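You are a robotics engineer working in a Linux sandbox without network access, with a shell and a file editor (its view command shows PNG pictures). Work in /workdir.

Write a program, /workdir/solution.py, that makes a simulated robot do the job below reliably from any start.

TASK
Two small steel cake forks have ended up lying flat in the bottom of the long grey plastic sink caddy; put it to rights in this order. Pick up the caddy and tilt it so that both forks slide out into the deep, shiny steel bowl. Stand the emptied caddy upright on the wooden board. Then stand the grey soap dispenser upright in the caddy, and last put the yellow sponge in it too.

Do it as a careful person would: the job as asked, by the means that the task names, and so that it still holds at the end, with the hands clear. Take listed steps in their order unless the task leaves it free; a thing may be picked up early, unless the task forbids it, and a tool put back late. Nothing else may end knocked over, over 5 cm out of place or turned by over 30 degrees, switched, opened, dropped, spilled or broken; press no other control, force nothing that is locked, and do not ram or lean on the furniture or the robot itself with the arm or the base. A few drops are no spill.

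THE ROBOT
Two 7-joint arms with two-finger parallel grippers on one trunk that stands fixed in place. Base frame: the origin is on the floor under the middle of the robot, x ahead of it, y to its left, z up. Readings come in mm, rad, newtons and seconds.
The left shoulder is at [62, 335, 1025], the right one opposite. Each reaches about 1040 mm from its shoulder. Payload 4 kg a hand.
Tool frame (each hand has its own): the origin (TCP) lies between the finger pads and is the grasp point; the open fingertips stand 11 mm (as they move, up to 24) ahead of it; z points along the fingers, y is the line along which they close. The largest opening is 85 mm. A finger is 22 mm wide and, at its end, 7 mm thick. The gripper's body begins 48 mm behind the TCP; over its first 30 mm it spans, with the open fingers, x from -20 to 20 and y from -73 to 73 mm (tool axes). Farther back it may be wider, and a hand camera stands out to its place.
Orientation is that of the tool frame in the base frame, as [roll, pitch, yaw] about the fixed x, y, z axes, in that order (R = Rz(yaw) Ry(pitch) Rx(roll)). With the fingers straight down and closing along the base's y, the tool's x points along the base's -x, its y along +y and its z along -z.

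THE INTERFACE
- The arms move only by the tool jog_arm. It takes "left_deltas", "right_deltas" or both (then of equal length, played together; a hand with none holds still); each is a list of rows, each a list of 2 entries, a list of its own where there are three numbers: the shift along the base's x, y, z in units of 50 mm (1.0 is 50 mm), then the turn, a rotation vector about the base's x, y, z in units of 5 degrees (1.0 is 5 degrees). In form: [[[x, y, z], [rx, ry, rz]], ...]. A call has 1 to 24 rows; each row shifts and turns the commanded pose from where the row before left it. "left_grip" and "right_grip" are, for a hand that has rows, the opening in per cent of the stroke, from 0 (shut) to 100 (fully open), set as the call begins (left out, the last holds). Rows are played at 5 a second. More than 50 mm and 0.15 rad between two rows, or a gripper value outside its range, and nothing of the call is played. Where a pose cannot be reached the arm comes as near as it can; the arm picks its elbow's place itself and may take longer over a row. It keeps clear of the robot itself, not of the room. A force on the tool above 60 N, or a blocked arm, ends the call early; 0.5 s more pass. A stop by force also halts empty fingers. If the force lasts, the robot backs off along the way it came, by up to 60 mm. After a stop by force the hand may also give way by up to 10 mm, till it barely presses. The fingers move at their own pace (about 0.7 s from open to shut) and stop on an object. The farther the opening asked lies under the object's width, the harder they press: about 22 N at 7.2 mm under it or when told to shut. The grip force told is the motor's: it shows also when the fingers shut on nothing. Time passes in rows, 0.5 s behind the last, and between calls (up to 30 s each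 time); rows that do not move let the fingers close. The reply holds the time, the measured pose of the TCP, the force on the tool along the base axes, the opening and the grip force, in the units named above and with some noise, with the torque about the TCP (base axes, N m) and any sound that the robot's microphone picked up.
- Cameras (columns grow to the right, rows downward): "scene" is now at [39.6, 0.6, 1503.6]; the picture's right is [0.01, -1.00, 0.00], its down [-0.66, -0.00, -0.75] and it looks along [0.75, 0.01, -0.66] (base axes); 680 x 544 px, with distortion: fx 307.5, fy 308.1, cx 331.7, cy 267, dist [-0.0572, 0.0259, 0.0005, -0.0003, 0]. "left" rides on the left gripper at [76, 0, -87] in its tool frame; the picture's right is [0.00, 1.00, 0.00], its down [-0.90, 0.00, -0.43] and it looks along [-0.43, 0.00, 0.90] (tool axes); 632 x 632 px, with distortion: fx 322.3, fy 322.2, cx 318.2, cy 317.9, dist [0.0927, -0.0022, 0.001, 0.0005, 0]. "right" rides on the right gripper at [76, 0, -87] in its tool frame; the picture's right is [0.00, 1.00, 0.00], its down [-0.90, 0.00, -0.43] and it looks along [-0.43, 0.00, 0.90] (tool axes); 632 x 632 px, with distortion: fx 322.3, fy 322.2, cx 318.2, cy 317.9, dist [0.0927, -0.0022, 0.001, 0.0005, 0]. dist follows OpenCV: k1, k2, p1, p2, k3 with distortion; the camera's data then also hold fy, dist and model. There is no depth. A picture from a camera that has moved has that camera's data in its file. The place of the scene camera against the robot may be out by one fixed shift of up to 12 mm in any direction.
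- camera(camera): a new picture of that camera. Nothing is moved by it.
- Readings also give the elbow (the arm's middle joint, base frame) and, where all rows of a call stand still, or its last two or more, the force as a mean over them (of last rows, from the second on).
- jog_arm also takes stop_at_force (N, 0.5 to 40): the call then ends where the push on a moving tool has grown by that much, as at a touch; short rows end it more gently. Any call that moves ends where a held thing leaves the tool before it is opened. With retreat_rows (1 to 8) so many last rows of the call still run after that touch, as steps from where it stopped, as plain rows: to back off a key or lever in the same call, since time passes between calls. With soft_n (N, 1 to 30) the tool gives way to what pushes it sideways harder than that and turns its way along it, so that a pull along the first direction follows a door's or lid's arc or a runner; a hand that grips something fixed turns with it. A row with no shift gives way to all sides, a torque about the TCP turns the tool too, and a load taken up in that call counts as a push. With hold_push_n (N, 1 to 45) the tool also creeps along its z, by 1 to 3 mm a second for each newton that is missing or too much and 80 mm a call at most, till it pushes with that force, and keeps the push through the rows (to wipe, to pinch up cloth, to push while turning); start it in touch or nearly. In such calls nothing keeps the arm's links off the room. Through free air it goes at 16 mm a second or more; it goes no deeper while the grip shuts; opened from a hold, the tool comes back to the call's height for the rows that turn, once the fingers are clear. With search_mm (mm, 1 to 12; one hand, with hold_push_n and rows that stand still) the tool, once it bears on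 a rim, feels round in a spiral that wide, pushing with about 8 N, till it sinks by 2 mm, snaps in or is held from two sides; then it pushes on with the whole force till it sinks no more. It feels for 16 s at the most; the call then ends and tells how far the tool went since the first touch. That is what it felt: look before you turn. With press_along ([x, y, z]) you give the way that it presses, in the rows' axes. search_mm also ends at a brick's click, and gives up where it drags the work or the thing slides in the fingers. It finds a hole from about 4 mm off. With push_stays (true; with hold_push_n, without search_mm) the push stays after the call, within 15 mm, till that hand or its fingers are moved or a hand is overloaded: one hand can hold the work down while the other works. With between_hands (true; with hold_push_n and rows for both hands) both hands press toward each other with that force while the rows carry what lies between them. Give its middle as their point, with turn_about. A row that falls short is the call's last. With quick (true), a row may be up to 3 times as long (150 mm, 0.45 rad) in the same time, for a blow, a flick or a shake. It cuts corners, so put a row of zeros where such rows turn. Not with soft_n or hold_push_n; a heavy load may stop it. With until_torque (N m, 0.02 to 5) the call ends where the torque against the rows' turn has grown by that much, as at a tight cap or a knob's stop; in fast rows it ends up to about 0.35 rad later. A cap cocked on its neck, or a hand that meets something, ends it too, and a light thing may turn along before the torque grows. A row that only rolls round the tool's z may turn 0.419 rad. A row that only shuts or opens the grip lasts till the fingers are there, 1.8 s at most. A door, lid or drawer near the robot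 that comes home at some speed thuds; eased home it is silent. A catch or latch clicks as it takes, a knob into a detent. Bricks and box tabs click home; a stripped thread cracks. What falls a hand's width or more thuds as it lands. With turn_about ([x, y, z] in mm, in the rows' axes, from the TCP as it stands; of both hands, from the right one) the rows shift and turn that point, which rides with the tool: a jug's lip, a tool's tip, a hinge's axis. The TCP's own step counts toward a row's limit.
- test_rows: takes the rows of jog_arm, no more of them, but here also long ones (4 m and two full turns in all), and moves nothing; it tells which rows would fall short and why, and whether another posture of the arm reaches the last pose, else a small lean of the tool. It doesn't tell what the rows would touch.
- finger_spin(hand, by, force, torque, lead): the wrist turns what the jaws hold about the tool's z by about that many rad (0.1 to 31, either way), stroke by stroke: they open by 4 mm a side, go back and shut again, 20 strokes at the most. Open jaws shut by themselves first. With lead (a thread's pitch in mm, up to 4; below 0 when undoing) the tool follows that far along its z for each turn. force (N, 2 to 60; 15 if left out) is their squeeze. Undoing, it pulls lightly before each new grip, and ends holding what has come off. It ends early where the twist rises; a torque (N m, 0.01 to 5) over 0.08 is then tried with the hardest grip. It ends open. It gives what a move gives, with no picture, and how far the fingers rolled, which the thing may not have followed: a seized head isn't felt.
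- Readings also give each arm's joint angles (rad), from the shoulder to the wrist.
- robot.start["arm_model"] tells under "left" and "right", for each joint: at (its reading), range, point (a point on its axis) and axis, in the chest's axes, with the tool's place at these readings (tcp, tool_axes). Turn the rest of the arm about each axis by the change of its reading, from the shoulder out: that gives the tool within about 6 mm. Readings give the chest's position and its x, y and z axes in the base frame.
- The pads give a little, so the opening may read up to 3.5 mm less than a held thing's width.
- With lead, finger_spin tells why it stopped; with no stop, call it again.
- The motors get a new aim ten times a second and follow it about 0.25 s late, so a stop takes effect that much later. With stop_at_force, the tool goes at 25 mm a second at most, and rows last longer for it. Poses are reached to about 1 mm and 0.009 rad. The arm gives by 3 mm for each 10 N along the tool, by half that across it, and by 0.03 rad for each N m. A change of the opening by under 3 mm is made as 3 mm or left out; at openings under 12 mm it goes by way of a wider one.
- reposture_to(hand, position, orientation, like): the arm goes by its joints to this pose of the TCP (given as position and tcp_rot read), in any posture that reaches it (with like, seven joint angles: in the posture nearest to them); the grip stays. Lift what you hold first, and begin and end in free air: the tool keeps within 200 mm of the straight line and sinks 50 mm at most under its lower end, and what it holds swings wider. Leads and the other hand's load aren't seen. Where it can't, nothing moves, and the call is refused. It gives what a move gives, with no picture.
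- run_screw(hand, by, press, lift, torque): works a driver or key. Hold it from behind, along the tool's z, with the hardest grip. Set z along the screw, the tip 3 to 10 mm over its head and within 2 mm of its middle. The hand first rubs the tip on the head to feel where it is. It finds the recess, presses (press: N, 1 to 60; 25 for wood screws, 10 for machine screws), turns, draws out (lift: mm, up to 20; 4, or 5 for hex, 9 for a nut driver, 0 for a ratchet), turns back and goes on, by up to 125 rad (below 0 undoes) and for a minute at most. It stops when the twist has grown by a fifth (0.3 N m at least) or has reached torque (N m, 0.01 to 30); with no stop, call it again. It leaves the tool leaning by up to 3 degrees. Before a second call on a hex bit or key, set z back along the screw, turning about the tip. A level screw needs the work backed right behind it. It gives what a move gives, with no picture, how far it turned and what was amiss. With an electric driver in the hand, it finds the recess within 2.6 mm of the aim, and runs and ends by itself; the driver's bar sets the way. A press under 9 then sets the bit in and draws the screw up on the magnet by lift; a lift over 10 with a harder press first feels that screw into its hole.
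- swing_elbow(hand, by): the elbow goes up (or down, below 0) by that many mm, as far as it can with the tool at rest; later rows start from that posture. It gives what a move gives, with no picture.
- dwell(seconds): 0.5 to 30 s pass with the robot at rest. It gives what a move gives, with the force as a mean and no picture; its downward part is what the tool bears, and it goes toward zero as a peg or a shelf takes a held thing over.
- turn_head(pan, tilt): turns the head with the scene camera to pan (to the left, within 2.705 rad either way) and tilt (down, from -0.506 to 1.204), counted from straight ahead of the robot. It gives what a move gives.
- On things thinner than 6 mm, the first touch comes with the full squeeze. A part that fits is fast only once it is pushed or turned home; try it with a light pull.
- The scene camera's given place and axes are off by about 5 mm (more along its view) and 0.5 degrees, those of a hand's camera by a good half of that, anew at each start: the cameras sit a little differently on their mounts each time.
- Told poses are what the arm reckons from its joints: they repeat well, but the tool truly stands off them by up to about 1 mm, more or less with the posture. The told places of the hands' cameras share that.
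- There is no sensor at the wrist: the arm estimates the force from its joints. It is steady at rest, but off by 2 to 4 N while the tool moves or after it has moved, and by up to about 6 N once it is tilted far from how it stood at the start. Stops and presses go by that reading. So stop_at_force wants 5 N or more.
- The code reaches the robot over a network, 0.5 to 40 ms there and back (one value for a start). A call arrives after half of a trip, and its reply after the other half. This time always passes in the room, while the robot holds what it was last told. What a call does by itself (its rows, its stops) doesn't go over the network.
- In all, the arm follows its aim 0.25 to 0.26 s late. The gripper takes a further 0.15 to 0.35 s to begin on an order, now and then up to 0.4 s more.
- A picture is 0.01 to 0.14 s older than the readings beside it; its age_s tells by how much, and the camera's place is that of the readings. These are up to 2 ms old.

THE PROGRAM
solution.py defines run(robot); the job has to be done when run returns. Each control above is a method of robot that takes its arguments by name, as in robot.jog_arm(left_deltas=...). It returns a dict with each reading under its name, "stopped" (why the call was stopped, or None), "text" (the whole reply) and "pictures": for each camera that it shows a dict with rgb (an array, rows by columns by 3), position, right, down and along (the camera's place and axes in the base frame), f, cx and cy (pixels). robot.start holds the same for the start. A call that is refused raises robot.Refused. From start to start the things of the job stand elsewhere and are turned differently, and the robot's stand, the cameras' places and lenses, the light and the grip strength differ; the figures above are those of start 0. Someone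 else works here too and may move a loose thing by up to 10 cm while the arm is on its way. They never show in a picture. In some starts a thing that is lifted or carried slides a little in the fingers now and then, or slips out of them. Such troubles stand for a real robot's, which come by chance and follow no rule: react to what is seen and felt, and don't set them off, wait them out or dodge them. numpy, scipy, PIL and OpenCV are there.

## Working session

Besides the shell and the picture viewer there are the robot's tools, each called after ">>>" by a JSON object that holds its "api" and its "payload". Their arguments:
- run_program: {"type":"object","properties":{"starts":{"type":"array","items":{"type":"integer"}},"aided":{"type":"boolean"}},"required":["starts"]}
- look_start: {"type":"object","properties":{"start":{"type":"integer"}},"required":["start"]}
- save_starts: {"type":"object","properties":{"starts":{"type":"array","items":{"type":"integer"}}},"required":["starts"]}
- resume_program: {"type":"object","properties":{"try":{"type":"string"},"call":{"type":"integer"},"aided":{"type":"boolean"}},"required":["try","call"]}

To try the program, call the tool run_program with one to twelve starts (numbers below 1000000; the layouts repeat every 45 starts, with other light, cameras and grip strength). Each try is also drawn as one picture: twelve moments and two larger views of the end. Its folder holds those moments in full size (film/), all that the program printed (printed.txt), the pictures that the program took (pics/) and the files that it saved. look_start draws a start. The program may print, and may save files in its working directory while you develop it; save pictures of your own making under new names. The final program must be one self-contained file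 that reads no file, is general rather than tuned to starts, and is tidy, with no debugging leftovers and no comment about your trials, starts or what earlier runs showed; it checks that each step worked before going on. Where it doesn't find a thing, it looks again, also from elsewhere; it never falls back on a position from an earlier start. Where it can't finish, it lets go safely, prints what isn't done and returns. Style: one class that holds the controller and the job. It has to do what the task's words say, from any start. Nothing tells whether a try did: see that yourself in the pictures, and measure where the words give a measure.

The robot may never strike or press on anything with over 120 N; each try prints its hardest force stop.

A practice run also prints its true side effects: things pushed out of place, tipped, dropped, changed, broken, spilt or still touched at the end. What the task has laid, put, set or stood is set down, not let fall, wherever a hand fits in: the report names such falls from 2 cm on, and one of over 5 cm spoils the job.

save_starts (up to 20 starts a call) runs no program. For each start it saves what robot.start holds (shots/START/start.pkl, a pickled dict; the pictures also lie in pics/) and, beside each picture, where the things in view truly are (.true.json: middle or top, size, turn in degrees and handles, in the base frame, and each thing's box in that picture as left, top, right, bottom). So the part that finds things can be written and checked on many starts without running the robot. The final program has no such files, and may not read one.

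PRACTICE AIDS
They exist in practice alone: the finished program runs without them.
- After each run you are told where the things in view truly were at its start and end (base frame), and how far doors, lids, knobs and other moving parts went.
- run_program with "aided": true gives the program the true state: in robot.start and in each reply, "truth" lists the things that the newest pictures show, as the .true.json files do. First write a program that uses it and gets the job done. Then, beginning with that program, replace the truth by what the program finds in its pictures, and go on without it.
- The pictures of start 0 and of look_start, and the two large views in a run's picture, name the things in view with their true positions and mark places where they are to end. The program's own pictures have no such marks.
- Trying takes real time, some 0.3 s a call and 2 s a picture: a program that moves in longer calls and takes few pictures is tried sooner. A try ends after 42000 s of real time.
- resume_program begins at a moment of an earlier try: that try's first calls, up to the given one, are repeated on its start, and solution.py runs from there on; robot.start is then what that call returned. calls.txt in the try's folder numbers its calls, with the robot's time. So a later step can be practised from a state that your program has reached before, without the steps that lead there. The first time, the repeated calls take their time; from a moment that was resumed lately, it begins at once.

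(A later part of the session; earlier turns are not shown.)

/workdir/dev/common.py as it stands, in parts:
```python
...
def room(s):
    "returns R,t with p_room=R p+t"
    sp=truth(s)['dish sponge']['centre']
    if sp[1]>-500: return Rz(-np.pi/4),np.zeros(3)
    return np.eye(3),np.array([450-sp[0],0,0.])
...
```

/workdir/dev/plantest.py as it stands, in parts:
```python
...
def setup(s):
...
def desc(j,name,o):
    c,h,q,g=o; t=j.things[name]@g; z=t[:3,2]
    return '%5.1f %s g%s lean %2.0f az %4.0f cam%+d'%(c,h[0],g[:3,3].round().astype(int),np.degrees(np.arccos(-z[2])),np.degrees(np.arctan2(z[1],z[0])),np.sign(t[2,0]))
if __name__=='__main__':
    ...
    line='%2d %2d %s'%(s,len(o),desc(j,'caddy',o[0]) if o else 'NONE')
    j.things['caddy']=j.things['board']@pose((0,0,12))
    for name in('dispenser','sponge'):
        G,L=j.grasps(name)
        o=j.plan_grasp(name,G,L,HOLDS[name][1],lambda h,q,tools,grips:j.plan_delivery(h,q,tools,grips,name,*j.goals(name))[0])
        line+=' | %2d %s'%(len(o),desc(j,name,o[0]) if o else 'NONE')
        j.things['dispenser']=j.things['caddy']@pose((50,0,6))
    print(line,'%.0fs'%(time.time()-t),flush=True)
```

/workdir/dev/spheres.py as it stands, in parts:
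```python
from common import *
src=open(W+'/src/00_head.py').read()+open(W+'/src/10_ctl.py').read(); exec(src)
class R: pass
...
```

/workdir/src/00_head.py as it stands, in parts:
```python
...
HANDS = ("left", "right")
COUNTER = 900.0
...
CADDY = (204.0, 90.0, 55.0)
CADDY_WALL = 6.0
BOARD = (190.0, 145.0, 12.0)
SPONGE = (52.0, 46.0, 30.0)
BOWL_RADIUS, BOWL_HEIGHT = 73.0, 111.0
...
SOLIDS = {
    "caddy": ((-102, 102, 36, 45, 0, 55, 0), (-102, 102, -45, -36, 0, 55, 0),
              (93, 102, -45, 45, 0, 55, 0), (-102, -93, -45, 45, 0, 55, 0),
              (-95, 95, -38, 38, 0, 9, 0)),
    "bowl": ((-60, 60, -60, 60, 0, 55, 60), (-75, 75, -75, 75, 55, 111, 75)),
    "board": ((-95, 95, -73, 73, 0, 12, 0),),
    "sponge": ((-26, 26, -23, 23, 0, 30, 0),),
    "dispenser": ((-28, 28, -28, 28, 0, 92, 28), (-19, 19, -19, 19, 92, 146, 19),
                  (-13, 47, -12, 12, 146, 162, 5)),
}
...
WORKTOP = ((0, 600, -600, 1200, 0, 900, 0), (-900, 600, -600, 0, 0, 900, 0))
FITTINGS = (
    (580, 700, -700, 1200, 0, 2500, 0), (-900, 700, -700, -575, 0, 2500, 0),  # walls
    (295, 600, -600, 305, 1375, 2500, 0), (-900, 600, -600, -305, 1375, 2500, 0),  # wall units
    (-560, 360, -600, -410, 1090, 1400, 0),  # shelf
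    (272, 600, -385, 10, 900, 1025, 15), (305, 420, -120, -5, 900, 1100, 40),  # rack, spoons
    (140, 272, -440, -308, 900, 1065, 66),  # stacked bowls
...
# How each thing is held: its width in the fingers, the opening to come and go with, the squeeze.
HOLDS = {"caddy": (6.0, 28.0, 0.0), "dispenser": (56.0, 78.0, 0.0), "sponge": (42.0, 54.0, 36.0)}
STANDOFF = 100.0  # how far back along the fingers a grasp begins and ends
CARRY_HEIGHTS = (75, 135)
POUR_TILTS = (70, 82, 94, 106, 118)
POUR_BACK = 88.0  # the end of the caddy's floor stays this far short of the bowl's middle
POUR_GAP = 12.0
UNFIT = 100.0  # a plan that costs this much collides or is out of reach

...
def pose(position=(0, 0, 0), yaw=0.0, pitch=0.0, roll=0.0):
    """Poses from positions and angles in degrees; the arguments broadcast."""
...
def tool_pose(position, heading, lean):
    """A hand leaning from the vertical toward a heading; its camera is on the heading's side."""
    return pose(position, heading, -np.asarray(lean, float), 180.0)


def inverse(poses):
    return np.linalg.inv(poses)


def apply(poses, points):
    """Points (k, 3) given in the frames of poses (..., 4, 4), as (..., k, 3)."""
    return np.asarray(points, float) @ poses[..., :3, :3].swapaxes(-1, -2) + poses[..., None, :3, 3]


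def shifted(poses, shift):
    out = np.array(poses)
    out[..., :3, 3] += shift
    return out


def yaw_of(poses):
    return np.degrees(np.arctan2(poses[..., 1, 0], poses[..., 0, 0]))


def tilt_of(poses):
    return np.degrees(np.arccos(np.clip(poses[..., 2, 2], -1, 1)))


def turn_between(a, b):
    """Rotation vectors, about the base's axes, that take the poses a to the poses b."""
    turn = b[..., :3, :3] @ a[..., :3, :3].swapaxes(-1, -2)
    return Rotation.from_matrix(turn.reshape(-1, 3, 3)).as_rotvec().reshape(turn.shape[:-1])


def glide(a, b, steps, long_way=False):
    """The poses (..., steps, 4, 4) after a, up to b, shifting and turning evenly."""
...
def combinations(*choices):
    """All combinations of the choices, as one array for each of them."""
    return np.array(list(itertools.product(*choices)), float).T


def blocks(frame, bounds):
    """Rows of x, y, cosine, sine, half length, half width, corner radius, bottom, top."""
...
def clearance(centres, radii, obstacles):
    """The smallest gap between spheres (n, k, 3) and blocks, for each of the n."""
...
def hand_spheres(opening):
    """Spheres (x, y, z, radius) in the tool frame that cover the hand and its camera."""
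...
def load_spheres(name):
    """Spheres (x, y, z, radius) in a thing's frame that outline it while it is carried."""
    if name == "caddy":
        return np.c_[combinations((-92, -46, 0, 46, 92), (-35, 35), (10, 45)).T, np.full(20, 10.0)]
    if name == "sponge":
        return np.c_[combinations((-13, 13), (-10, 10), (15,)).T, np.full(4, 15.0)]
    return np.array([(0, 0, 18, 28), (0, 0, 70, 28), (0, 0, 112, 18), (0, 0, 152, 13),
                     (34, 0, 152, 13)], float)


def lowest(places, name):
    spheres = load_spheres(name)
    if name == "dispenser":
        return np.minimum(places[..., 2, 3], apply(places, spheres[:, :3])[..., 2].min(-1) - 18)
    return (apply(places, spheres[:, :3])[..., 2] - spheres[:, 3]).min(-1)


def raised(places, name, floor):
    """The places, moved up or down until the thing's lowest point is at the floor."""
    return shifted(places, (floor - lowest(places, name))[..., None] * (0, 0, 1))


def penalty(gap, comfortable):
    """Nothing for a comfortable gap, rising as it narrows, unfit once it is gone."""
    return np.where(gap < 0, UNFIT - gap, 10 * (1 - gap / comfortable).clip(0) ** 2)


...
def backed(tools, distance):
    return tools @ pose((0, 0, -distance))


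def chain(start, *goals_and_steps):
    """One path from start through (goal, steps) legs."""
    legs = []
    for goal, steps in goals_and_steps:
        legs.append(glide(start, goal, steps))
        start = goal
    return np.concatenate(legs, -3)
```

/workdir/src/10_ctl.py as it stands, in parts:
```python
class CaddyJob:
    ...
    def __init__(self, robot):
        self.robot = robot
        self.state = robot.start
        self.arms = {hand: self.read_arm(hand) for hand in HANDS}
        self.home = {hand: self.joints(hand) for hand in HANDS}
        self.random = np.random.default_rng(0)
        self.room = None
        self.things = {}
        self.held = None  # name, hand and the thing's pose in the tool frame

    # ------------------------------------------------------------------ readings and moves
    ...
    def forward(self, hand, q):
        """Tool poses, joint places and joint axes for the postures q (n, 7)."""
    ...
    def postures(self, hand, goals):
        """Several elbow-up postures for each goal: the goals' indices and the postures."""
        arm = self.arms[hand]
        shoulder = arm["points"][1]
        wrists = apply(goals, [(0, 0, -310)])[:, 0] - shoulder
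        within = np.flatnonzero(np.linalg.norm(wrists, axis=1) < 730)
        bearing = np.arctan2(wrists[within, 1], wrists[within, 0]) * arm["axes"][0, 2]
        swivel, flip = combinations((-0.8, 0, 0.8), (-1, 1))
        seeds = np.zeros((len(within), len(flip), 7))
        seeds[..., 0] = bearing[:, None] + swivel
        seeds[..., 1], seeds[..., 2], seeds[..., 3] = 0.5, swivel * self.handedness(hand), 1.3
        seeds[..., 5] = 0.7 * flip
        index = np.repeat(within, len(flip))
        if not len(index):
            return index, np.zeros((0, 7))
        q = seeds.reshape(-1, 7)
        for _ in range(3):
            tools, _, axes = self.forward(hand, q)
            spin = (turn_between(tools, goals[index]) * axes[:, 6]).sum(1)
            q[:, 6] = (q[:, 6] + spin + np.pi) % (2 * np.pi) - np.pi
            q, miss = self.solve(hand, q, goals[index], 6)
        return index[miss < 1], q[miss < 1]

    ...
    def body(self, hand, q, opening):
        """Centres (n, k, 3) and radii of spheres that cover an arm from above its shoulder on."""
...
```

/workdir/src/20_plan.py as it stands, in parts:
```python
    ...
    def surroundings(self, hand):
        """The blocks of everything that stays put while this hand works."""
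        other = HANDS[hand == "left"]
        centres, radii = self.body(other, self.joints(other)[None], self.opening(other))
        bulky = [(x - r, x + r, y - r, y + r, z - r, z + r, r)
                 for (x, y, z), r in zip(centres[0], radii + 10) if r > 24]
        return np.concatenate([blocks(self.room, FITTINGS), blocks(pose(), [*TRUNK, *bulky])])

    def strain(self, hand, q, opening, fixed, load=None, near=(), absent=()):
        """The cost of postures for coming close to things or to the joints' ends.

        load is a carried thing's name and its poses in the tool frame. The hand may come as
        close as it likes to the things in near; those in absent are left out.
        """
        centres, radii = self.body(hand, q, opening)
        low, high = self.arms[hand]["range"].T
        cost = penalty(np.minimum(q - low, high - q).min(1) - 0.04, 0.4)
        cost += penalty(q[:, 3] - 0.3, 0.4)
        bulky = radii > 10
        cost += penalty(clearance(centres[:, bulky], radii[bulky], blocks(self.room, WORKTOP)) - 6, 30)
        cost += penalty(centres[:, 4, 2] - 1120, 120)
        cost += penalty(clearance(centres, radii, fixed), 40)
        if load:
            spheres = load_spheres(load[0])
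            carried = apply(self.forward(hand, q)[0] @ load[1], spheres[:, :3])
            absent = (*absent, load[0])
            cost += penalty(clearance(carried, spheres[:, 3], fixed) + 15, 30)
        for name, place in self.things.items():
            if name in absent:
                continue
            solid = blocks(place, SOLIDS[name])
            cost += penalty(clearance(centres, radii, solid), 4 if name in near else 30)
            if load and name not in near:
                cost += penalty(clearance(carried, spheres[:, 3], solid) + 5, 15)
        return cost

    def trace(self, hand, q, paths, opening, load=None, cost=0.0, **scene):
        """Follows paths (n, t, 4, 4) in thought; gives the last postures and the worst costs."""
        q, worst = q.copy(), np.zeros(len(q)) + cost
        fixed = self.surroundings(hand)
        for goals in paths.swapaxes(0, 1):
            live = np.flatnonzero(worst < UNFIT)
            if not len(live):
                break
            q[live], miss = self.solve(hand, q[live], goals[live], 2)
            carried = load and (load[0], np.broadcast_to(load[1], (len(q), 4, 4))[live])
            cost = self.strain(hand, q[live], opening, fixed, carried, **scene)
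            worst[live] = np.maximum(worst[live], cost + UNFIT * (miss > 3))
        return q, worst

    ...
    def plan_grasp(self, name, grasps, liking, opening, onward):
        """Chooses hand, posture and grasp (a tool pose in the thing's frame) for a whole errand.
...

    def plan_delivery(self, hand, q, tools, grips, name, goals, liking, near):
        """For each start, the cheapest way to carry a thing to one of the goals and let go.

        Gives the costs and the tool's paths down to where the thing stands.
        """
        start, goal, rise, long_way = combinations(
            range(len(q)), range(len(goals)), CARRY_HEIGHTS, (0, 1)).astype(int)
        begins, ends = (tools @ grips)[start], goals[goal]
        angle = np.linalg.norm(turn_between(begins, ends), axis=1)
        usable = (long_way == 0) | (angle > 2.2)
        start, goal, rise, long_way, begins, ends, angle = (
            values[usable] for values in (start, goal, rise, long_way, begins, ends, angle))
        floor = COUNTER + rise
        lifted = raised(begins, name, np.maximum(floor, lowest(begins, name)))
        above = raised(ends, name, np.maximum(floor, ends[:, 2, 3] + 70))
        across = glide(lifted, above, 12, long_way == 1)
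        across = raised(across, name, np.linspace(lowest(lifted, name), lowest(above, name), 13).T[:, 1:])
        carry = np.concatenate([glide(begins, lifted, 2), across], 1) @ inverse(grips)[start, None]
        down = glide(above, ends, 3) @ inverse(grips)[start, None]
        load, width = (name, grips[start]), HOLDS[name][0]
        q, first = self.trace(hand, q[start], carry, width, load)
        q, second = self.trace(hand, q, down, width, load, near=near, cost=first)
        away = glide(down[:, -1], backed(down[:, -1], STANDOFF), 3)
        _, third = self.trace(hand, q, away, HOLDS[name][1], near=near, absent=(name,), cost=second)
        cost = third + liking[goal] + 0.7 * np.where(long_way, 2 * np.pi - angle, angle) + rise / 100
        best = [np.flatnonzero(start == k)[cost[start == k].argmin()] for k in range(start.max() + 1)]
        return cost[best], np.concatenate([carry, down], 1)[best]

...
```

```bash
cd /workdir; export OMP_NUM_THREADS=1; python3 - <<'E'
import re
p='src/20_plan.py'; s=open(p).read()
a=s.index('    def strain('); b=s.index('    def trace(')
s=s[:a]+'''    def crowding(self, centres, radii, fixed, near=(), absent=()):
        """The cost of an arm's spheres for coming close to the room or to things.

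        They may come as close as they like to the things in near; those in absent are left out.
        """
        worktop, bulky = blocks(self.room, WORKTOP), radii > 10
        cost = penalty(clearance(centres[:, bulky], radii[bulky], worktop) - 6, 30)
        cost += penalty(clearance(centres[:, ~bulky], radii[~bulky], worktop) - 1, 3)
        cost += penalty(clearance(centres, radii, fixed), 40)
        for name, place in self.things.items():
            if name not in absent:
                gap = clearance(centres, radii, blocks(place, SOLIDS[name]))
                cost += penalty(gap + 1, 6) if name in near else penalty(gap, 30)
        return cost

    def strain(self, hand, q, opening, fixed, load=None, near=(), absent=()):
        """The cost of postures; load is a carried thing's name and its poses in the tool frame."""
        centres, radii = self.body(hand, q, opening)
        low, high = self.arms[hand]["range"].T
        cost = penalty(np.minimum(q - low, high - q).min(1) - 0.04, 0.4)
        cost += penalty(q[:, 3] - 0.3, 0.4) + penalty(centres[:, 4, 2] - 1120, 120)
        if load:
            spheres = load_spheres(load[0])
            carried = apply(self.forward(hand, q)[0] @ load[1], spheres[:, :3])
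            absent = (*absent, load[0])
            cost += penalty(clearance(carried, spheres[:, 3], fixed) + 15, 30)
            for name in set(self.things) - {*absent, *near}:
                solid = blocks(self.things[name], SOLIDS[name])
                cost += penalty(clearance(carried, spheres[:, 3], solid) + 5, 15)
        return cost + self.crowding(centres, radii, fixed, near, absent)

'''+s[b:]
a=s.index('    def plan_delivery('); 
s=s[:a]+'''    def carrying(self, hand, name, begins, ends, floors, long_way, inward):
        """Paths of a thing: up from where it begins, across, and to an end that is in the air.

        On its way it swings in toward the shoulder by inward mm, where the arm has more room.
        """
        lifted = raised(begins, name, np.maximum(floors, lowest(begins, name)))
        across = glide(lifted, ends, 14, long_way == 1)
        toward = (self.arms[hand]["points"][1] - across[..., :3, 3]) * (1, 1, 0)
        bow = inward[:, None] * np.sin(np.linspace(0, np.pi, 15)[1:])
        across = shifted(across, toward * (bow / np.linalg.norm(toward, axis=-1))[..., None])
        heights = np.linspace(lowest(lifted, name), lowest(ends, name), 15).T[:, 1:]
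        angle = np.linalg.norm(turn_between(begins, ends), axis=1)
        effort = 0.7 * np.where(long_way, 2 * np.pi - angle, angle) + inward / 60
        effort += UNFIT * long_way * (angle < 1.8)
        return np.concatenate([glide(begins, lifted, 3), raised(across, name, heights)], 1), effort

    def plan_delivery(self, hand, q, tools, grips, name, goals, liking, near):
        """For each start, the cheapest way to carry a thing to one of the goals and let go.

        Gives the costs and the tool's paths; their last three poses lower the thing.
        """
        width, wide, _ = HOLDS[name]
        spheres = hand_spheres(wide)
        ends = (goals @ inverse(grips)[:, None]).reshape(-1, 4, 4)
        reach = np.linalg.norm(backed(ends, WRIST)[:, :3, 3] - self.arms[hand]["points"][1], axis=1)
        rough = self.crowding(apply(ends, spheres[:, :3]), spheres[:, 3], self.surroundings(hand),
                              near, (name,)) + penalty(WRIST_REACH - reach, 90) + penalty(reach - 270, 120)
        rough += 0.7 * np.linalg.norm(turn_between(np.repeat(tools, len(goals), 0), ends), axis=1)
        count = min(len(goals), max(5, 60 // len(q)))
        chosen = np.argsort(rough.reshape(len(q), -1) + liking, axis=1)[:, :count]
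        start, rank, rise, long_way, inward = combinations(
            range(len(q)), range(count), CARRY_HEIGHTS, (0, 1), (0, 120)).astype(int)
        goal = chosen[start, rank]
        above = raised(goals[goal], name, np.maximum(COUNTER + rise, goals[goal, 2, 3] + 75))
        places, effort = self.carrying(hand, name, (tools @ grips)[start], above, COUNTER + rise,
                                       long_way, inward)
        paths = np.concatenate([places, glide(above, goals[goal], 3)], 1) @ inverse(grips)[start, None]
        load = (name, grips[start])
        q, cost = self.trace(hand, q[start], paths[:, :-3], width, load, cost=effort // UNFIT * UNFIT)
        q, cost = self.trace(hand, q, paths[:, -3:], width, load, cost, near=near)
        away = glide(paths[:, -1], backed(paths[:, -1], STANDOFF), 5)
        _, cost = self.trace(hand, q, np.concatenate([paths[:, -1:], away], 1), wide, None, cost,
                             near=near, absent=(name,))
        cost += liking[goal] + effort + rise / 100
        best = best_of_each(cost, len(chosen), 1)
        return cost[best], paths[best]

    def pouring_poses(self, heading, tilts):
        """Poses of the caddy with its lower end over the near side of the bowl's mouth."""
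        bowl = self.things["bowl"][:3, 3]
        hinge = pose(bowl, np.asarray(heading, float)[..., None]) @ pose((-POUR_BACK, 0, 0), 0, tilts)
        places = hinge @ pose((CADDY_WALL - CADDY[0] / 2, 0, -CADDY_WALL))
        return raised(places, "caddy", bowl[2] + BOWL_HEIGHT + POUR_GAP)

    def plan_pour(self, hand, q, tools, grips):
        """For each start, the cheapest way to pour and then to reach the board.

        Gives the costs, the tool's paths to the start of the pour and the pour's headings.
        """
        starts = len(q)
        start, heading, long_way, inward = combinations(
            range(starts), range(0, 360, 15), (0, 1), (0, 120)).astype(int)
        begins, pours = (tools @ grips)[start], self.pouring_poses(heading, POUR_TILTS)
        places, effort = self.carrying(hand, "caddy", begins, pours[:, 0],
                                       lowest(pours[:, 0], "caddy") + 8, long_way, inward)
        spills = tilt_of(places).max(1) > np.maximum(POUR_TILTS[0], tilt_of(begins)) + 3
        paths = np.concatenate([places, pours[:, 1:]], 1) @ inverse(grips)[start, None]
        reach = np.linalg.norm(backed(paths, WRIST)[..., :3, 3] - self.arms[hand]["points"][1], axis=-1)
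        hopeless = spills | (effort >= UNFIT) | (reach.max(1) > WRIST_REACH)
        q, cost = self.trace(hand, q[start], paths, HOLDS["caddy"][0], ("caddy", grips[start]),
                             UNFIT * hopeless)
        cost += effort
        keep = best_of_each(cost, starts, max(1, 12 // starts))
        cost[keep] += self.plan_delivery(hand, q[keep], paths[keep, -1], grips[start[keep]],
                                         "caddy", *self.goals("caddy"))[0]
        best = keep[best_of_each(cost[keep], starts, 1)]
        return cost[best], paths[best, :1 - len(POUR_TILTS)], heading[best]

    def grasps(self, name):
        """Tool poses in a thing's frame by which it can be taken, and a cost for each."""
        if name == "caddy":
            end, side, lean, flipped = combinations((0, 180), (-1, 1), (15, 25, 35, 45), (0, 1))
            angle = np.radians(lean)
            height = CADDY[2] - np.minimum(48 * np.cos(angle) - 20 * np.sin(angle) - 10, 12)
            wall = np.array(CADDY[:2]) / 2 - CADDY_WALL / 2 - 1
            turn = pose(yaw=180 * flipped)
            by_side = tool_pose(np.c_[0 * side - 55, side * wall[1], height], 0, lean) @ turn
            by_end = tool_pose(np.c_[0 * side - wall[0], 0 * side, height], 90 * side, lean) @ turn
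            liking = 0.04 * np.abs(lean - 30) + 3 * flipped
            return (np.concatenate([pose(yaw=end) @ by_side, pose(yaw=end) @ by_end]),
                    np.r_[liking, liking + 5])
        if name == "dispenser":
            heading, lean = combinations(range(0, 360, 10), (40, 50, 60, 70, 80))
            return tool_pose((0, 0, 72), heading, lean), 0.005 * (lean - 65) ** 2
        heading, lean = combinations(range(0, 360, 90), (-25, -12, 0, 12, 22, 30, 38))
        return tool_pose((0, 0, 31), heading, lean), 0.05 * np.abs(lean - 8)

    def goals(self, name):
        """Where a thing may end, a cost for each place, and what the hand comes near there."""
        if name == "caddy":
            yaw = np.arange(0, 360, 15)
            return (self.things["board"] @ pose((0, 0, BOARD[2]), yaw),
                    6 * np.abs(np.sin(np.radians(yaw))), ("board",))
        caddy = self.things["caddy"]
        if name == "dispenser":
            end, yaw = combinations((-1, 1), range(0, 360, 15))
            inward = (-end * np.cos(np.radians(yaw))).clip(0)
            return (caddy @ pose(np.c_[DISPENSER_SEAT * end, 0 * end, 0 * end + CADDY_WALL], yaw),
                    3 * inward + np.where(end > 0, *self.end_costs), ("caddy",))
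        end = -np.sign((inverse(caddy) @ self.things["dispenser"])[0, 3])
        along, yaw, pitch, roll = combinations((30, 40, 50), range(0, 360, 90), (0, 10, 20), (-12, 0, 12))
        places = caddy @ pose(np.c_[along * end, 0 * yaw, 0 * yaw], 0, pitch * end, roll) @ pose(yaw=yaw)
        return (raised(places, name, caddy[2, 3] + CADDY_WALL + 0.15 * np.hypot(pitch, roll)),
                0.05 * np.abs(along - 44) + 0.2 * np.hypot(pitch, roll), ("caddy", "dispenser"))
'''
s=s.replace("wrists = apply","wrists = apply")
open(p,'w').write(s)
p='src/00_head.py'; s=open(p).read()
s=s.replace('''((-28, 28, -28, 28, 0, 92, 28), (-19, 19, -19, 19, 92, 146, 19),
                  (-13, 47, -12, 12, 146, 162, 5)),''','''((-28, 28, -28, 28, 0, 88, 28), (-22, 22, -22, 22, 88, 104, 22),
                  (-15, 15, -15, 15, 104, 146, 15), (-13, 47, -12, 12, 146, 162, 5)),''')
s=s.replace('POUR_TILTS = (70, 82, 94, 106, 118)','POUR_TILTS = (78, 88, 98, 108, 118)')
s=s.replace('"dispenser": (56.0, 78.0, 0.0)','"dispenser": (56.0, 74.0, 0.0)')
s=s.replace('UNFIT = 100.0','DISPENSER_SEAT = 54.0  # from the middle of the caddy\nWRIST, WRIST_REACH = 310.0, 730.0  # the wrist joint: behind the TCP, and at most from the shoulder\nUNFIT = 100.0')
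a=s.index('def chain(')
s=s[:a]+'''def best_of_each(cost, groups, count):
    """Indices of the lowest costs within each of some equal runs."""
    cost = cost.reshape(groups, -1)
    return (np.argsort(cost, axis=1)[:, :count] + cost.shape[1] * np.arange(groups)[:, None]).ravel()
'''
open(p,'w').write(s)
p='src/10_ctl.py'; s=open(p).read()
s=s.replace("wrists = apply(goals, [(0, 0, -310)])[:, 0] - shoulder","wrists = backed(goals, WRIST)[:, :3, 3] - shoulder").replace("axis=1) < 730","axis=1) < WRIST_REACH")
s=s.replace("        self.things = {}\n","        self.things = {}\n        self.end_costs = (0.0, 0.0)\n")
open(p,'w').write(s)
p='dev/plantest.py'; s=open(p).read()
a=s.index("    j.things['caddy']=j.things['board']")
s=s[:a]+'''    j.things['caddy']=j.things['board']@pose((0,0,12))
    def plan(name):
        G,L=j.grasps(name)
        return j.plan_grasp(name,G,L,HOLDS[name][1],lambda h,q,tools,grips:j.plan_delivery(h,q,tools,grips,name,*j.goals(name))[0])
    o=plan('dispenser'); line+=' | %2d %s'%(len(o),desc(j,'dispenser',o[0]) if o else 'NONE')
    for e in(1,-1):
        j.things['dispenser']=j.things['caddy']@pose((54*e,0,6),90)
        o=plan('sponge'); line+=' | %2d %s'%(len(o),desc(j,'sponge',o[0]) if o else 'NONE')
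    print(line,'%.0fs'%(time.time()-t),flush=True)
'''
s=s.replace("return '%5.1f %s g%s lean %2.0f az %4.0f cam%+d'%(c,h[0],g[:3,3].round().astype(int),","return '%4.1f %s %s l%2.0f az%4.0f %+d'%(c,h[0],'SE'[int(abs(g[0,3])>80)] if name=='caddy' else '',")
open(p,'w').write(s)
E
cd dev; (python3 plantest.py $(seq 0 17) > /tmp/a.txt &  python3 plantest.py $(seq 18 34) > /tmp/b.txt; wait); cat /tmp/a.txt /tmp/b.txt
```

```text
 0 11  9.9 l E l45 az -60 +1 | 24 10.4 l  l60 az  19 +1 |  0 NONE |  5 14.1 r  l38 az -45 +1 2s
 1 10  7.5 r S l15 az-102 +1 | 19 11.5 r  l70 az -15 +1 |  0 NONE | 24  6.9 r  l 0 az  -0 +0 2s
 2 19 12.2 l E l35 az -42 +1 | 24  8.4 l  l60 az  29 +1 |  3 15.0 r  l38 az -45 +1 |  2 20.4 r  l38 az -45 +1 2s
 3 17  4.9 r S l15 az -71 +1 | 17 11.4 r  l60 az  22 +1 | 14  9.8 r  l 0 az  -0 +0 | 23  6.8 r  l 0 az  -0 +0 2s
 4 16  6.8 r S l15 az-107 +1 | 15 15.6 r  l60 az  44 +1 | 24  6.8 r  l 0 az  -0 +0 |  0 NONE 2s
 5  6 14.0 r E l45 az  32 +1 | 22 11.7 l  l70 az -28 +1 |  0 NONE |  5 14.1 r  l38 az -45 +1 1s
 6 11  6.8 r S l15 az  12 +1 | 14 12.2 r  l60 az   7 +1 | 24  7.4 r  l 0 az  -0 +0 |  0 NONE 2s
 7  8 10.2 r S l25 az  37 +1 | 24  9.5 l  l60 az -28 +1 |  5 19.2 r  l38 az -45 +1 |  0 NONE 2s
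 8  6 18.5 l S l45 az   5 +1 | 24  8.8 l  l60 az  26 +1 |  0 NONE |  5 14.5 r  l38 az -45 +1 1s
 9 14  9.2 l S l35 az -34 +1 | 24  9.6 l  l60 az  33 +1 |  0 NONE |  5 14.3 r  l38 az -45 +1 2s
10 12 15.4 r E l45 az  54 +1 | 16 10.7 l  l60 az  52 +1 |  2 18.1 r  l38 az -45 +1 |  3 14.9 r  l38 az -45 +1 2s
11 17  7.0 r S l25 az  45 +1 | 23 10.4 l  l60 az  26 +1 |  3 15.1 r  l38 az -45 +1 |  0 NONE 2s
12 24  5.4 r S l25 az  50 +1 | 23  9.4 l  l60 az  20 +1 |  4 14.0 r  l38 az -45 +1 |  0 NONE 2s
13 14 11.3 l E l45 az -33 +1 | 21 10.9 l  l60 az  58 +1 |  4 14.4 r  l38 az -45 +1 |  0 NONE 2s
14 11  4.7 r S l25 az-116 +1 | 21 10.7 r  l60 az -32 +1 | 24  7.1 r  l 0 az  -0 +0 |  1 30.6 r  l12 az-180 -1 2s
15  2 31.7 r E l45 az  32 +1 | 22 11.2 l  l60 az  59 +1 |  3 14.9 r  l38 az -45 +1 |  0 NONE 1s
16 11  5.1 r S l25 az  32 +1 | 22 11.3 r  l60 az  -3 +1 | 24  8.9 r  l12 az -90 -1 | 22  7.5 r  l 0 az  -0 +0 2s
17 15  5.2 r S l15 az -76 +1 | 20 11.0 r  l70 az -30 +1 | 24  7.7 r  l 0 az  -0 +0 | 23  7.7 r  l 0 az  -0 +0 2s
18 15 14.7 r E l45 az  49 +1 | 24 10.6 l  l60 az  15 +1 |  0 NONE |  3 17.7 r  l38 az -45 +1 2s
19  3 15.3 l S l45 az -43 +1 |  0 NONE |  4 15.8 r  l38 az -45 +1 |  3 16.9 r  l38 az -45 +1 1s
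20  9  9.8 l E l45 az -42 +1 | 23 10.2 l  l70 az -13 +1 |  0 NONE |  5 17.7 r  l38 az -45 +1 2s
21 10 11.8 l S l45 az -52 +1 | 21 10.5 l  l60 az  35 +1 |  0 NONE |  3 15.3 r  l38 az -45 +1 2s
22 18 11.8 r S l25 az -92 +1 | 22 10.1 r  l60 az  -6 +1 | 24  7.5 r  l 0 az  -0 +0 | 24  8.6 r  l12 az -90 -1 2s
23  7  9.7 l E l45 az -42 +1 | 24  8.1 l  l60 az   2 +1 |  0 NONE |  5 13.9 r  l38 az -45 +1 1s
24 15  4.9 r S l25 az -49 +1 | 18 11.3 r  l60 az -17 +1 | 21  6.8 r  l 0 az  -0 +0 |  0 NONE 2s
25 21  7.1 r S l15 az -12 +1 | 29 10.9 r  l60 az -72 +1 | 24  7.6 r  l 0 az  -0 +0 |  0 NONE 3s
26 16  7.2 r S l25 az  51 +1 | 23 10.6 l  l60 az  12 +1 |  5 13.8 r  l38 az -45 +1 |  0 NONE 2s
27 19  9.6 l S l35 az -43 +1 | 23 15.6 l  l60 az -40 +1 |  0 NONE |  5 14.9 r  l38 az -45 +1 2s
28 14 11.0 l E l35 az -47 +1 | 21  9.8 l  l60 az  41 +1 |  0 NONE |  3 16.3 r  l38 az -45 +1 2s
29 17  5.0 r S l35 az  18 +1 | 18 11.2 r  l60 az  26 +1 | 24 12.5 r  l12 az 180 +1 | 24 13.7 r  l 0 az  -0 +0 2s
30 15  6.8 r S l25 az  -3 +1 |  5 26.5 r  l40 az -10 +1 | 23  6.9 r  l 0 az  -0 +0 |  0 NONE 2s
31 14  4.9 r S l25 az -84 +1 | 19 13.6 r  l50 az  -0 +1 |  0 NONE | 23  7.8 r  l 0 az  -0 +0 2s
32 15  9.0 r S l15 az -12 +1 | 15 16.5 r  l70 az -16 +1 | 19 10.7 r  l12 az -90 -1 | 20  8.5 r  l 0 az  -0 +0 2s
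33  6 18.5 r E l45 az   9 +1 | 24 10.6 l  l60 az  54 +1 |  3 18.4 r  l38 az -45 +1 |  0 NONE 1s
34  8 13.5 r S l15 az -11 +1 | 19 11.6 r  l60 az  -4 +1 | 23  9.3 r  l 0 az  -0 +0 | 10 13.8 r  l 0 az  -0 +0 2s
```

```bash
cd /workdir/dev; export OMP_NUM_THREADS=1; cat > dbg2.py <<'E'
from plantest import *
for s in range(35):
    j=setup(s); p=inverse(j.room)@j.things['dispenser']; print(s,p[:2,3].round(),yaw_of(p).round(),end=' | ')
print()
for s in map(int,sys.argv[1:]):
    j=setup(s); G,L=j.grasps('dispenser'); j.things['caddy']=j.things['board']@pose((0,0,12))
    sp=hand_spheres(74); tools=j.things['dispenser']@G; C=apply(tools,sp[:,:3]); B=blocks(j.room,FITTINGS)
    gaps=np.array([clearance(C,sp[:,3],B[[i]]) for i in range(len(B))]+[clearance(C,sp[:,3],blocks(j.things[n],SOLIDS[n])) for n in('bowl','dispenser')]).T
    reach=np.array([np.linalg.norm(backed(tools,310)[:,:3,3]-j.arms[h]['points'][1],axis=1) for h in HANDS]).T
    for k in np.argsort(-np.minimum(gaps[:,:-1].min(1),gaps[:,-1]+15)+(reach.min(1)-730).clip(0))[:10]:
        print(desc(j,'dispenser',(0,'x',None,G[k])),reach[k].round(),gaps[k].argsort()[:3],np.sort(gaps[k])[:3].round())
E
python3 dbg2.py 19 30; ls ../shots/19/pics
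```

```text
0 [444. 172.] -156.0 | 1 [495. 137.] 95.0 | 2 [454. 124.] 4.0 | 3 [516. 191.] 172.0 | 4 [471. 236.] -136.0 | 5 [260.  85.] 47.0 | 6 [513. 209.] 57.0 | 7 [297.  85.] 127.0 | 8 [442. 179.] 101.0 | 9 [479. 168.] -112.0 | 10 [448. 203.] 67.0 | 11 [487. 170.] 121.0 | 12 [368. 103.] 45.0 | 13 [491. 209.] 53.0 | 14 [493. 132.] 118.0 | 15 [447. 209.] -106.0 | 16 [513. 119.] 147.0 | 17 [508. 151.] 20.0 | 18 [474. 123.] 170.0 | 19 [507. 277.] 110.0 | 20 [330. 109.] -98.0 | 21 [459. 161.] 140.0 | 22 [482. 138.] 54.0 | 23 [390. 116.] 47.0 | 24 [519. 102.] -167.0 | 25 [266. 126.] 108.0 | 26 [507. 110.] 177.0 | 27 [212. 105.] -5.0 | 28 [479. 146.] 36.0 | 29 [497. 210.] 6.0 | 30 [275.  72.] -90.0 | 31 [540. 143.] 120.0 | 32 [532.  86.] -76.0 | 33 [443. 156.] 169.0 | 34 [516. 176.] -84.0 | 
 0.0 x  l60 az  35 +1 [547. 897.] [14 15 12] [-9. -2.  5.]
 0.0 x  l70 az  35 +1 [521. 871.] [14 15 13] [-10.  -7.   5.]
 0.0 x  l50 az  35 +1 [583. 932.] [14 15 12] [-10.   0.   1.]
 0.0 x  l40 az  35 +1 [626. 974.] [14 12 15] [-11.  -3.   1.]
 0.0 x  l40 az  45 +1 [645. 968.] [14 15 21] [-12.  -5.   9.]
 0.0 x  l50 az  45 +1 [607. 924.] [14 15 21] [-12.  -5.   9.]
 0.0 x  l60 az  45 +1 [575. 887.] [14 15 21] [-13.  -5.   9.]
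 0.0 x  l80 az  45 +1 [540. 845.] [14 15 21] [-13. -13.   9.]
 0.0 x  l50 az  75 +1 [711. 953.] [14 15 21] [-13. -13.   9.]
 0.0 x  l40 az  75 +1 [728. 991.] [15 14 21] [-13. -12.   9.]
 0.0 x  l40 az -10 +1 [865. 506.] [20 21  5] [ 2.  9. 17.]
 0.0 x  l40 az  -0 +1 [892. 507.] [20 21  5] [ 2.  9. 15.]
 0.0 x  l40 az -20 +1 [843. 513.] [20 21  5] [-1.  9. 18.]
 0.0 x  l40 az  10 +1 [922. 516.] [20  5 21] [-1.  6.  9.]
 0.0 x  l40 az-100 +1 [905. 735.] [20 21  5] [ 3.  9. 38.]
 0.0 x  l40 az -90 +1 [876. 702.] [20 21  5] [-3.  9. 45.]
 0.0 x  l40 az -30 +1 [827. 527.] [20 21  5] [-4.  9. 22.]
 0.0 x  l50 az -90 +1 [846. 701.] [20 21 12] [-4.  9. 13.]
 0.0 x  l40 az  20 +1 [955. 532.] [20  5 21] [-4. -2.  9.]
 0.0 x  l40 az -40 +1 [818. 548.] [20 21  5] [-5.  9. 28.]
000_left.json
000_left.png
000_left.true.json
000_right.json
000_right.png
000_right.true.json
000_scene.json
000_scene.png
000_scene.true.json
```

```bash
cd /workdir; export OMP_NUM_THREADS=1; python3 - <<'E'
p='src/20_plan.py'; s=open(p).read()
s=s.replace("def plan_delivery(self, hand, q, tools, grips, name, goals, liking, near):","def plan_delivery(self, hand, q, tools, grips, name, goals=None):")
s=s.replace('''        ends = (goals @ inverse(grips)[:, None]).reshape(-1, 4, 4)
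''','''        goals, liking, near = goals or self.goals(name, grips)
        goals = np.broadcast_to(goals, (len(q), *goals.shape[-3:]))
        liking = np.broadcast_to(liking, goals.shape[:2])
        ends = (goals @ inverse(grips)[:, None]).reshape(-1, 4, 4)
''')
s=s.replace('''np.repeat(tools, len(goals), 0), ends), axis=1)
        count = min(len(goals), max(5, 60 // len(q)))''','''np.repeat(tools, goals.shape[1], 0), ends), axis=1)
        count = min(goals.shape[1], max(6, 48 // len(q)))''')
s=s.replace('''        goal = chosen[start, rank]
        above = raised(goals[goal], name, np.maximum(COUNTER + rise, goals[goal, 2, 3] + 75))''','''        goal = start, chosen[start, rank]
        above = raised(goals[goal], name, np.maximum(COUNTER + rise, lowest(goals[goal], name) + 75))''')
s=s.replace('''grips[start[keep]],
                                         "caddy", *self.goals("caddy"))[0]''','''grips[start[keep]], "caddy")[0]''')
a=s.index('        if name == "dispenser":\n            heading, lean'); b=s.index('    def goals(')
s=s[:a]+'''        if name == "dispenser":
            height, heading, lean = combinations((72, 124), range(0, 360, 10), (40, 50, 60, 70, 80))
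            return (tool_pose(np.c_[0 * height, 0 * height, height], heading, lean),
                    0.005 * (lean - 65) ** 2 + 30 * (height > 100))
        side, skew, lean = combinations(range(0, 360, 90), (-15, 0, 15), (-25, -12, 0, 12, 24, 36, 46, 56))
        return tool_pose((0, 0, 30), side + skew, lean), 0.08 * np.abs(lean - 5) + 0.4 * np.abs(skew)

'''+s[b:]
s=s.replace("def goals(self, name):","def goals(self, name, grips):")
a=s.index('        along, yaw, pitch, roll = combinations')
s=s[:a]+'''        along, heading, lean, roll = combinations(
            (30, 40, 50), range(0, 360, 90), (-12, 0, 12, 24, 36), (-10, 0, 10))
        places = caddy @ tool_pose((0, 0, 0), heading, lean) @ pose(roll=roll) @ grips[:, None]
        middles = apply(caddy, np.c_[along * end, 0 * along, 0 * along])
        places = shifted(places, middles - apply(places, [(0, 0, SPONGE[2] / 2)])[..., 0, :])
        corners = apply(inverse(caddy) @ places, load_spheres(name)[:, :3])
        room = np.min(np.array(CADDY_INSIDE) / 2 - np.abs(corners[..., :2]), axis=(-1, -2)) - 4
        slope = np.degrees(np.arccos(np.abs(places[..., 2, :3]).max(-1).clip(None, 1)))
        return (raised(places, name, caddy[2, 3] + CADDY_WALL + 2),
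                0.05 * np.abs(along - 44) + 0.2 * slope + penalty(room, 10), ("caddy", "dispenser"))
'''
open(p,'w').write(s)
p='src/00_head.py'; s=open(p).read()
s=s.replace("return np.c_[combinations((-13, 13), (-10, 10), (15,)).T, np.full(4, 15.0)]","return np.c_[combinations((-22, 22), (-19, 19), (4, 26)).T, np.full(8, 4.0)]")
s=s.replace("CADDY_WALL = 6.0\n","CADDY_INSIDE = (188.0, 73.0)\nCADDY_WALL = 6.0\n")
s=s.replace("CARRY_HEIGHTS = (75, 135)","CARRY_HEIGHTS = (75, 135, 200)")
s=s.replace('"sponge": (42.0, 54.0, 36.0)','"sponge": (44.0, 58.0, 36.0)')
open(p,'w').write(s)
p='dev/plantest.py'; s=open(p).read()
s=s.replace(",name,*j.goals(name))",",name)").replace("HOLDS[name][1]","{'dispenser':74,'sponge':80}[name]")
open(p,'w').write(s)
E
cd dev; (python3 plantest.py $(seq 0 17) > /tmp/a.txt &  python3 plantest.py $(seq 18 34) > /tmp/b.txt; wait); cat /tmp/a.txt /tmp/b.txt | cut -c1-130
```

```text
 0 11  9.9 l E l45 az -60 +1 | 24  8.9 l  l60 az  39 +1 | 15 18.5 r  l56 az -45 +1 | 28 11.0 r  l46 az -45 +1 3s
 1 12  7.5 r S l15 az-102 +1 | 21 11.5 r  l70 az -15 +1 | 20 10.3 r  l12 az -90 -1 | 24  6.9 r  l 0 az  -0 +0 3s
 2 19 12.2 l E l35 az -42 +1 | 24  8.4 l  l60 az  29 +1 | 13 11.8 r  l46 az -45 +1 | 16 14.3 r  l56 az -45 +1 4s
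 3 17  4.9 r S l15 az -71 +1 | 20 11.4 r  l60 az  22 +1 | 21 10.7 r  l 0 az  -0 +0 | 24  6.8 r  l 0 az  -0 +0 3s
 4 18  6.8 r S l15 az-107 +1 | 20 15.3 r  l60 az  44 +1 | 24  7.2 r  l 0 az  -0 +0 | 20 10.9 r  l12 az -90 -1 3s
 5  6 13.6 r E l45 az  32 +1 | 34 11.7 l  l70 az -28 +1 | 19 20.7 r  l46 az -45 +1 | 23 12.8 r  l46 az -45 +1 3s
 6 15  6.8 r S l15 az  12 +1 | 15 12.2 r  l60 az   7 +1 | 24  7.4 r  l 0 az  -0 +0 | 18 10.2 r  l12 az -90 -1 3s
 7  8 10.2 r S l25 az  37 +1 | 35  9.5 l  l60 az -28 +1 | 11 15.5 r  l36 az -30 +1 |  0 NONE 3s
 8  6 18.5 l S l45 az   5 +1 | 24  8.8 l  l60 az  26 +1 | 18 19.3 r  l46 az -45 +1 | 19 13.1 r  l46 az -45 +1 3s
 9 14  9.2 l S l35 az -34 +1 | 24  9.6 l  l60 az  33 +1 | 18 15.6 r  l46 az -45 +1 | 27 11.1 r  l46 az -45 +1 3s
10 12 15.4 r E l45 az  54 +1 | 24  9.1 l  l60 az  42 +1 | 14 15.5 r  l56 az -45 +1 | 13 11.9 r  l46 az -45 +1 3s
11 17  7.0 r S l25 az  45 +1 | 24 10.4 l  l60 az  26 +1 | 13 12.1 r  l46 az -45 +1 | 15 13.8 r  l56 az -45 +1 4s
12 27  5.4 r S l25 az  50 +1 | 23  9.2 l  l70 az -10 +1 | 27 11.0 r  l46 az -45 +1 | 12 18.2 r  l56 az -45 +1 5s
13 14 11.3 l E l45 az -33 +1 | 21 10.9 l  l60 az  58 +1 | 26 11.2 r  l46 az -45 +1 | 16 17.6 l  l56 az -45 +1 4s
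14 12  4.7 r S l25 az-116 +1 | 23 10.7 r  l60 az -32 +1 | 24  7.4 r  l 0 az  -0 +0 | 15 13.8 r  l 0 az  -0 +0 3s
15  2 31.7 r E l45 az  32 +1 | 24 11.2 l  l60 az  59 +1 | 14 12.7 r  l46 az -45 +1 | 14 14.4 r  l56 az -45 +1 3s
16 11  5.1 r S l25 az  32 +1 | 23 11.3 r  l60 az  -3 +1 | 24  9.1 r  l 0 az  -0 +0 | 24  7.7 r  l 0 az  -0 +0 4s
17 18  5.2 r S l15 az -76 +1 | 22 11.0 r  l70 az -30 +1 | 24  7.7 r  l 0 az  -0 +0 | 23  7.7 r  l 0 az  -0 +0 3s
18 15 14.7 r E l45 az  49 +1 | 24  9.8 l  l60 az  45 +1 | 14 27.2 l  l56 az -45 +1 | 23 15.3 r  l46 az -45 +1 3s
19  3 15.3 l S l45 az -43 +1 | 21 42.2 l  l70 az  65 +1 | 15 13.5 r  l56 az -45 +1 | 14 14.9 r  l46 az -45 +1 3s
20  9  9.8 l E l45 az -42 +1 | 30 10.2 l  l60 az -13 +1 |  2 28.4 r  l46 az -30 +1 | 17 16.8 r  l36 az -30 +1 3s
21 10 11.8 l S l45 az -52 +1 | 23 10.5 l  l60 az  35 +1 | 17 17.1 l  l56 az -45 +1 | 13 12.1 r  l46 az -45 +1 3s
22 19 11.8 r S l25 az -92 +1 | 22 10.4 r  l60 az   4 +1 | 24  7.5 r  l 0 az  -0 +0 | 24  9.2 r  l36 az -90 +1 3s
23  7  9.7 l E l45 az -42 +1 | 24  8.1 l  l60 az   2 +1 | 18 15.9 r  l56 az -45 +1 | 29 10.9 r  l46 az -45 +1 3s
24 18  4.9 r S l25 az -49 +1 | 20 11.3 r  l60 az -17 +1 | 24  6.8 r  l 0 az  -0 +0 | 21 11.6 r  l 0 az  -0 +0 3s
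25 21  7.1 r S l15 az -12 +1 | 29 10.9 r  l60 az -72 +1 | 24  8.2 r  l12 az 180 +1 | 17 14.1 r  l 0 az  -0 +0 4s
26 16  7.2 r S l25 az  51 +1 | 23 10.6 l  l60 az  12 +1 | 29 10.9 r  l46 az -45 +1 | 15 18.2 r  l56 az -45 +1 4s
27 22  9.6 l S l35 az -43 +1 | 31 15.6 l  l60 az -40 +1 | 13 21.8 r  l46 az -45 +1 | 14 15.1 r  l46 az -45 +1 3s
28 14 11.0 l E l35 az -47 +1 | 23  9.8 l  l60 az  41 +1 |  5 21.3 r  l56 az -45 +1 | 10 13.9 r  l46 az -45 +1 3s
29 17  5.0 r S l35 az  18 +1 | 19 11.2 r  l60 az  26 +1 | 24  8.0 r  l12 az 180 +1 | 24 11.9 r  l12 az 180 +1 4s
30 16  6.8 r S l25 az  -3 +1 | 25 26.5 r  l40 az -10 +1 | 23  7.3 r  l 0 az  -0 +0 | 18 10.2 r  l12 az -90 -1 4s
31 18  4.9 r S l25 az -84 +1 | 21 13.6 r  l50 az  -0 +1 | 14 22.0 r  l12 az -90 +1 | 24  7.8 r  l 0 az  -0 +0 3s
32 16  9.0 r S l15 az -12 +1 | 15 15.2 r  l70 az -16 +1 | 24  9.8 r  l12 az 180 +1 | 24  8.5 r  l 0 az  -0 +0 4s
33  7 16.1 r E l45 az   9 +1 | 24 10.2 l  l60 az  34 +1 | 13 14.3 r  l46 az -45 +1 | 19 19.5 l  l56 az -45 +1 3s
34  8 13.5 r S l15 az -11 +1 | 19 11.6 r  l60 az  -4 +1 | 22  9.4 r  l 0 az  -0 +0 | 20 12.6 r  l 0 az  -0 +0 3s
```

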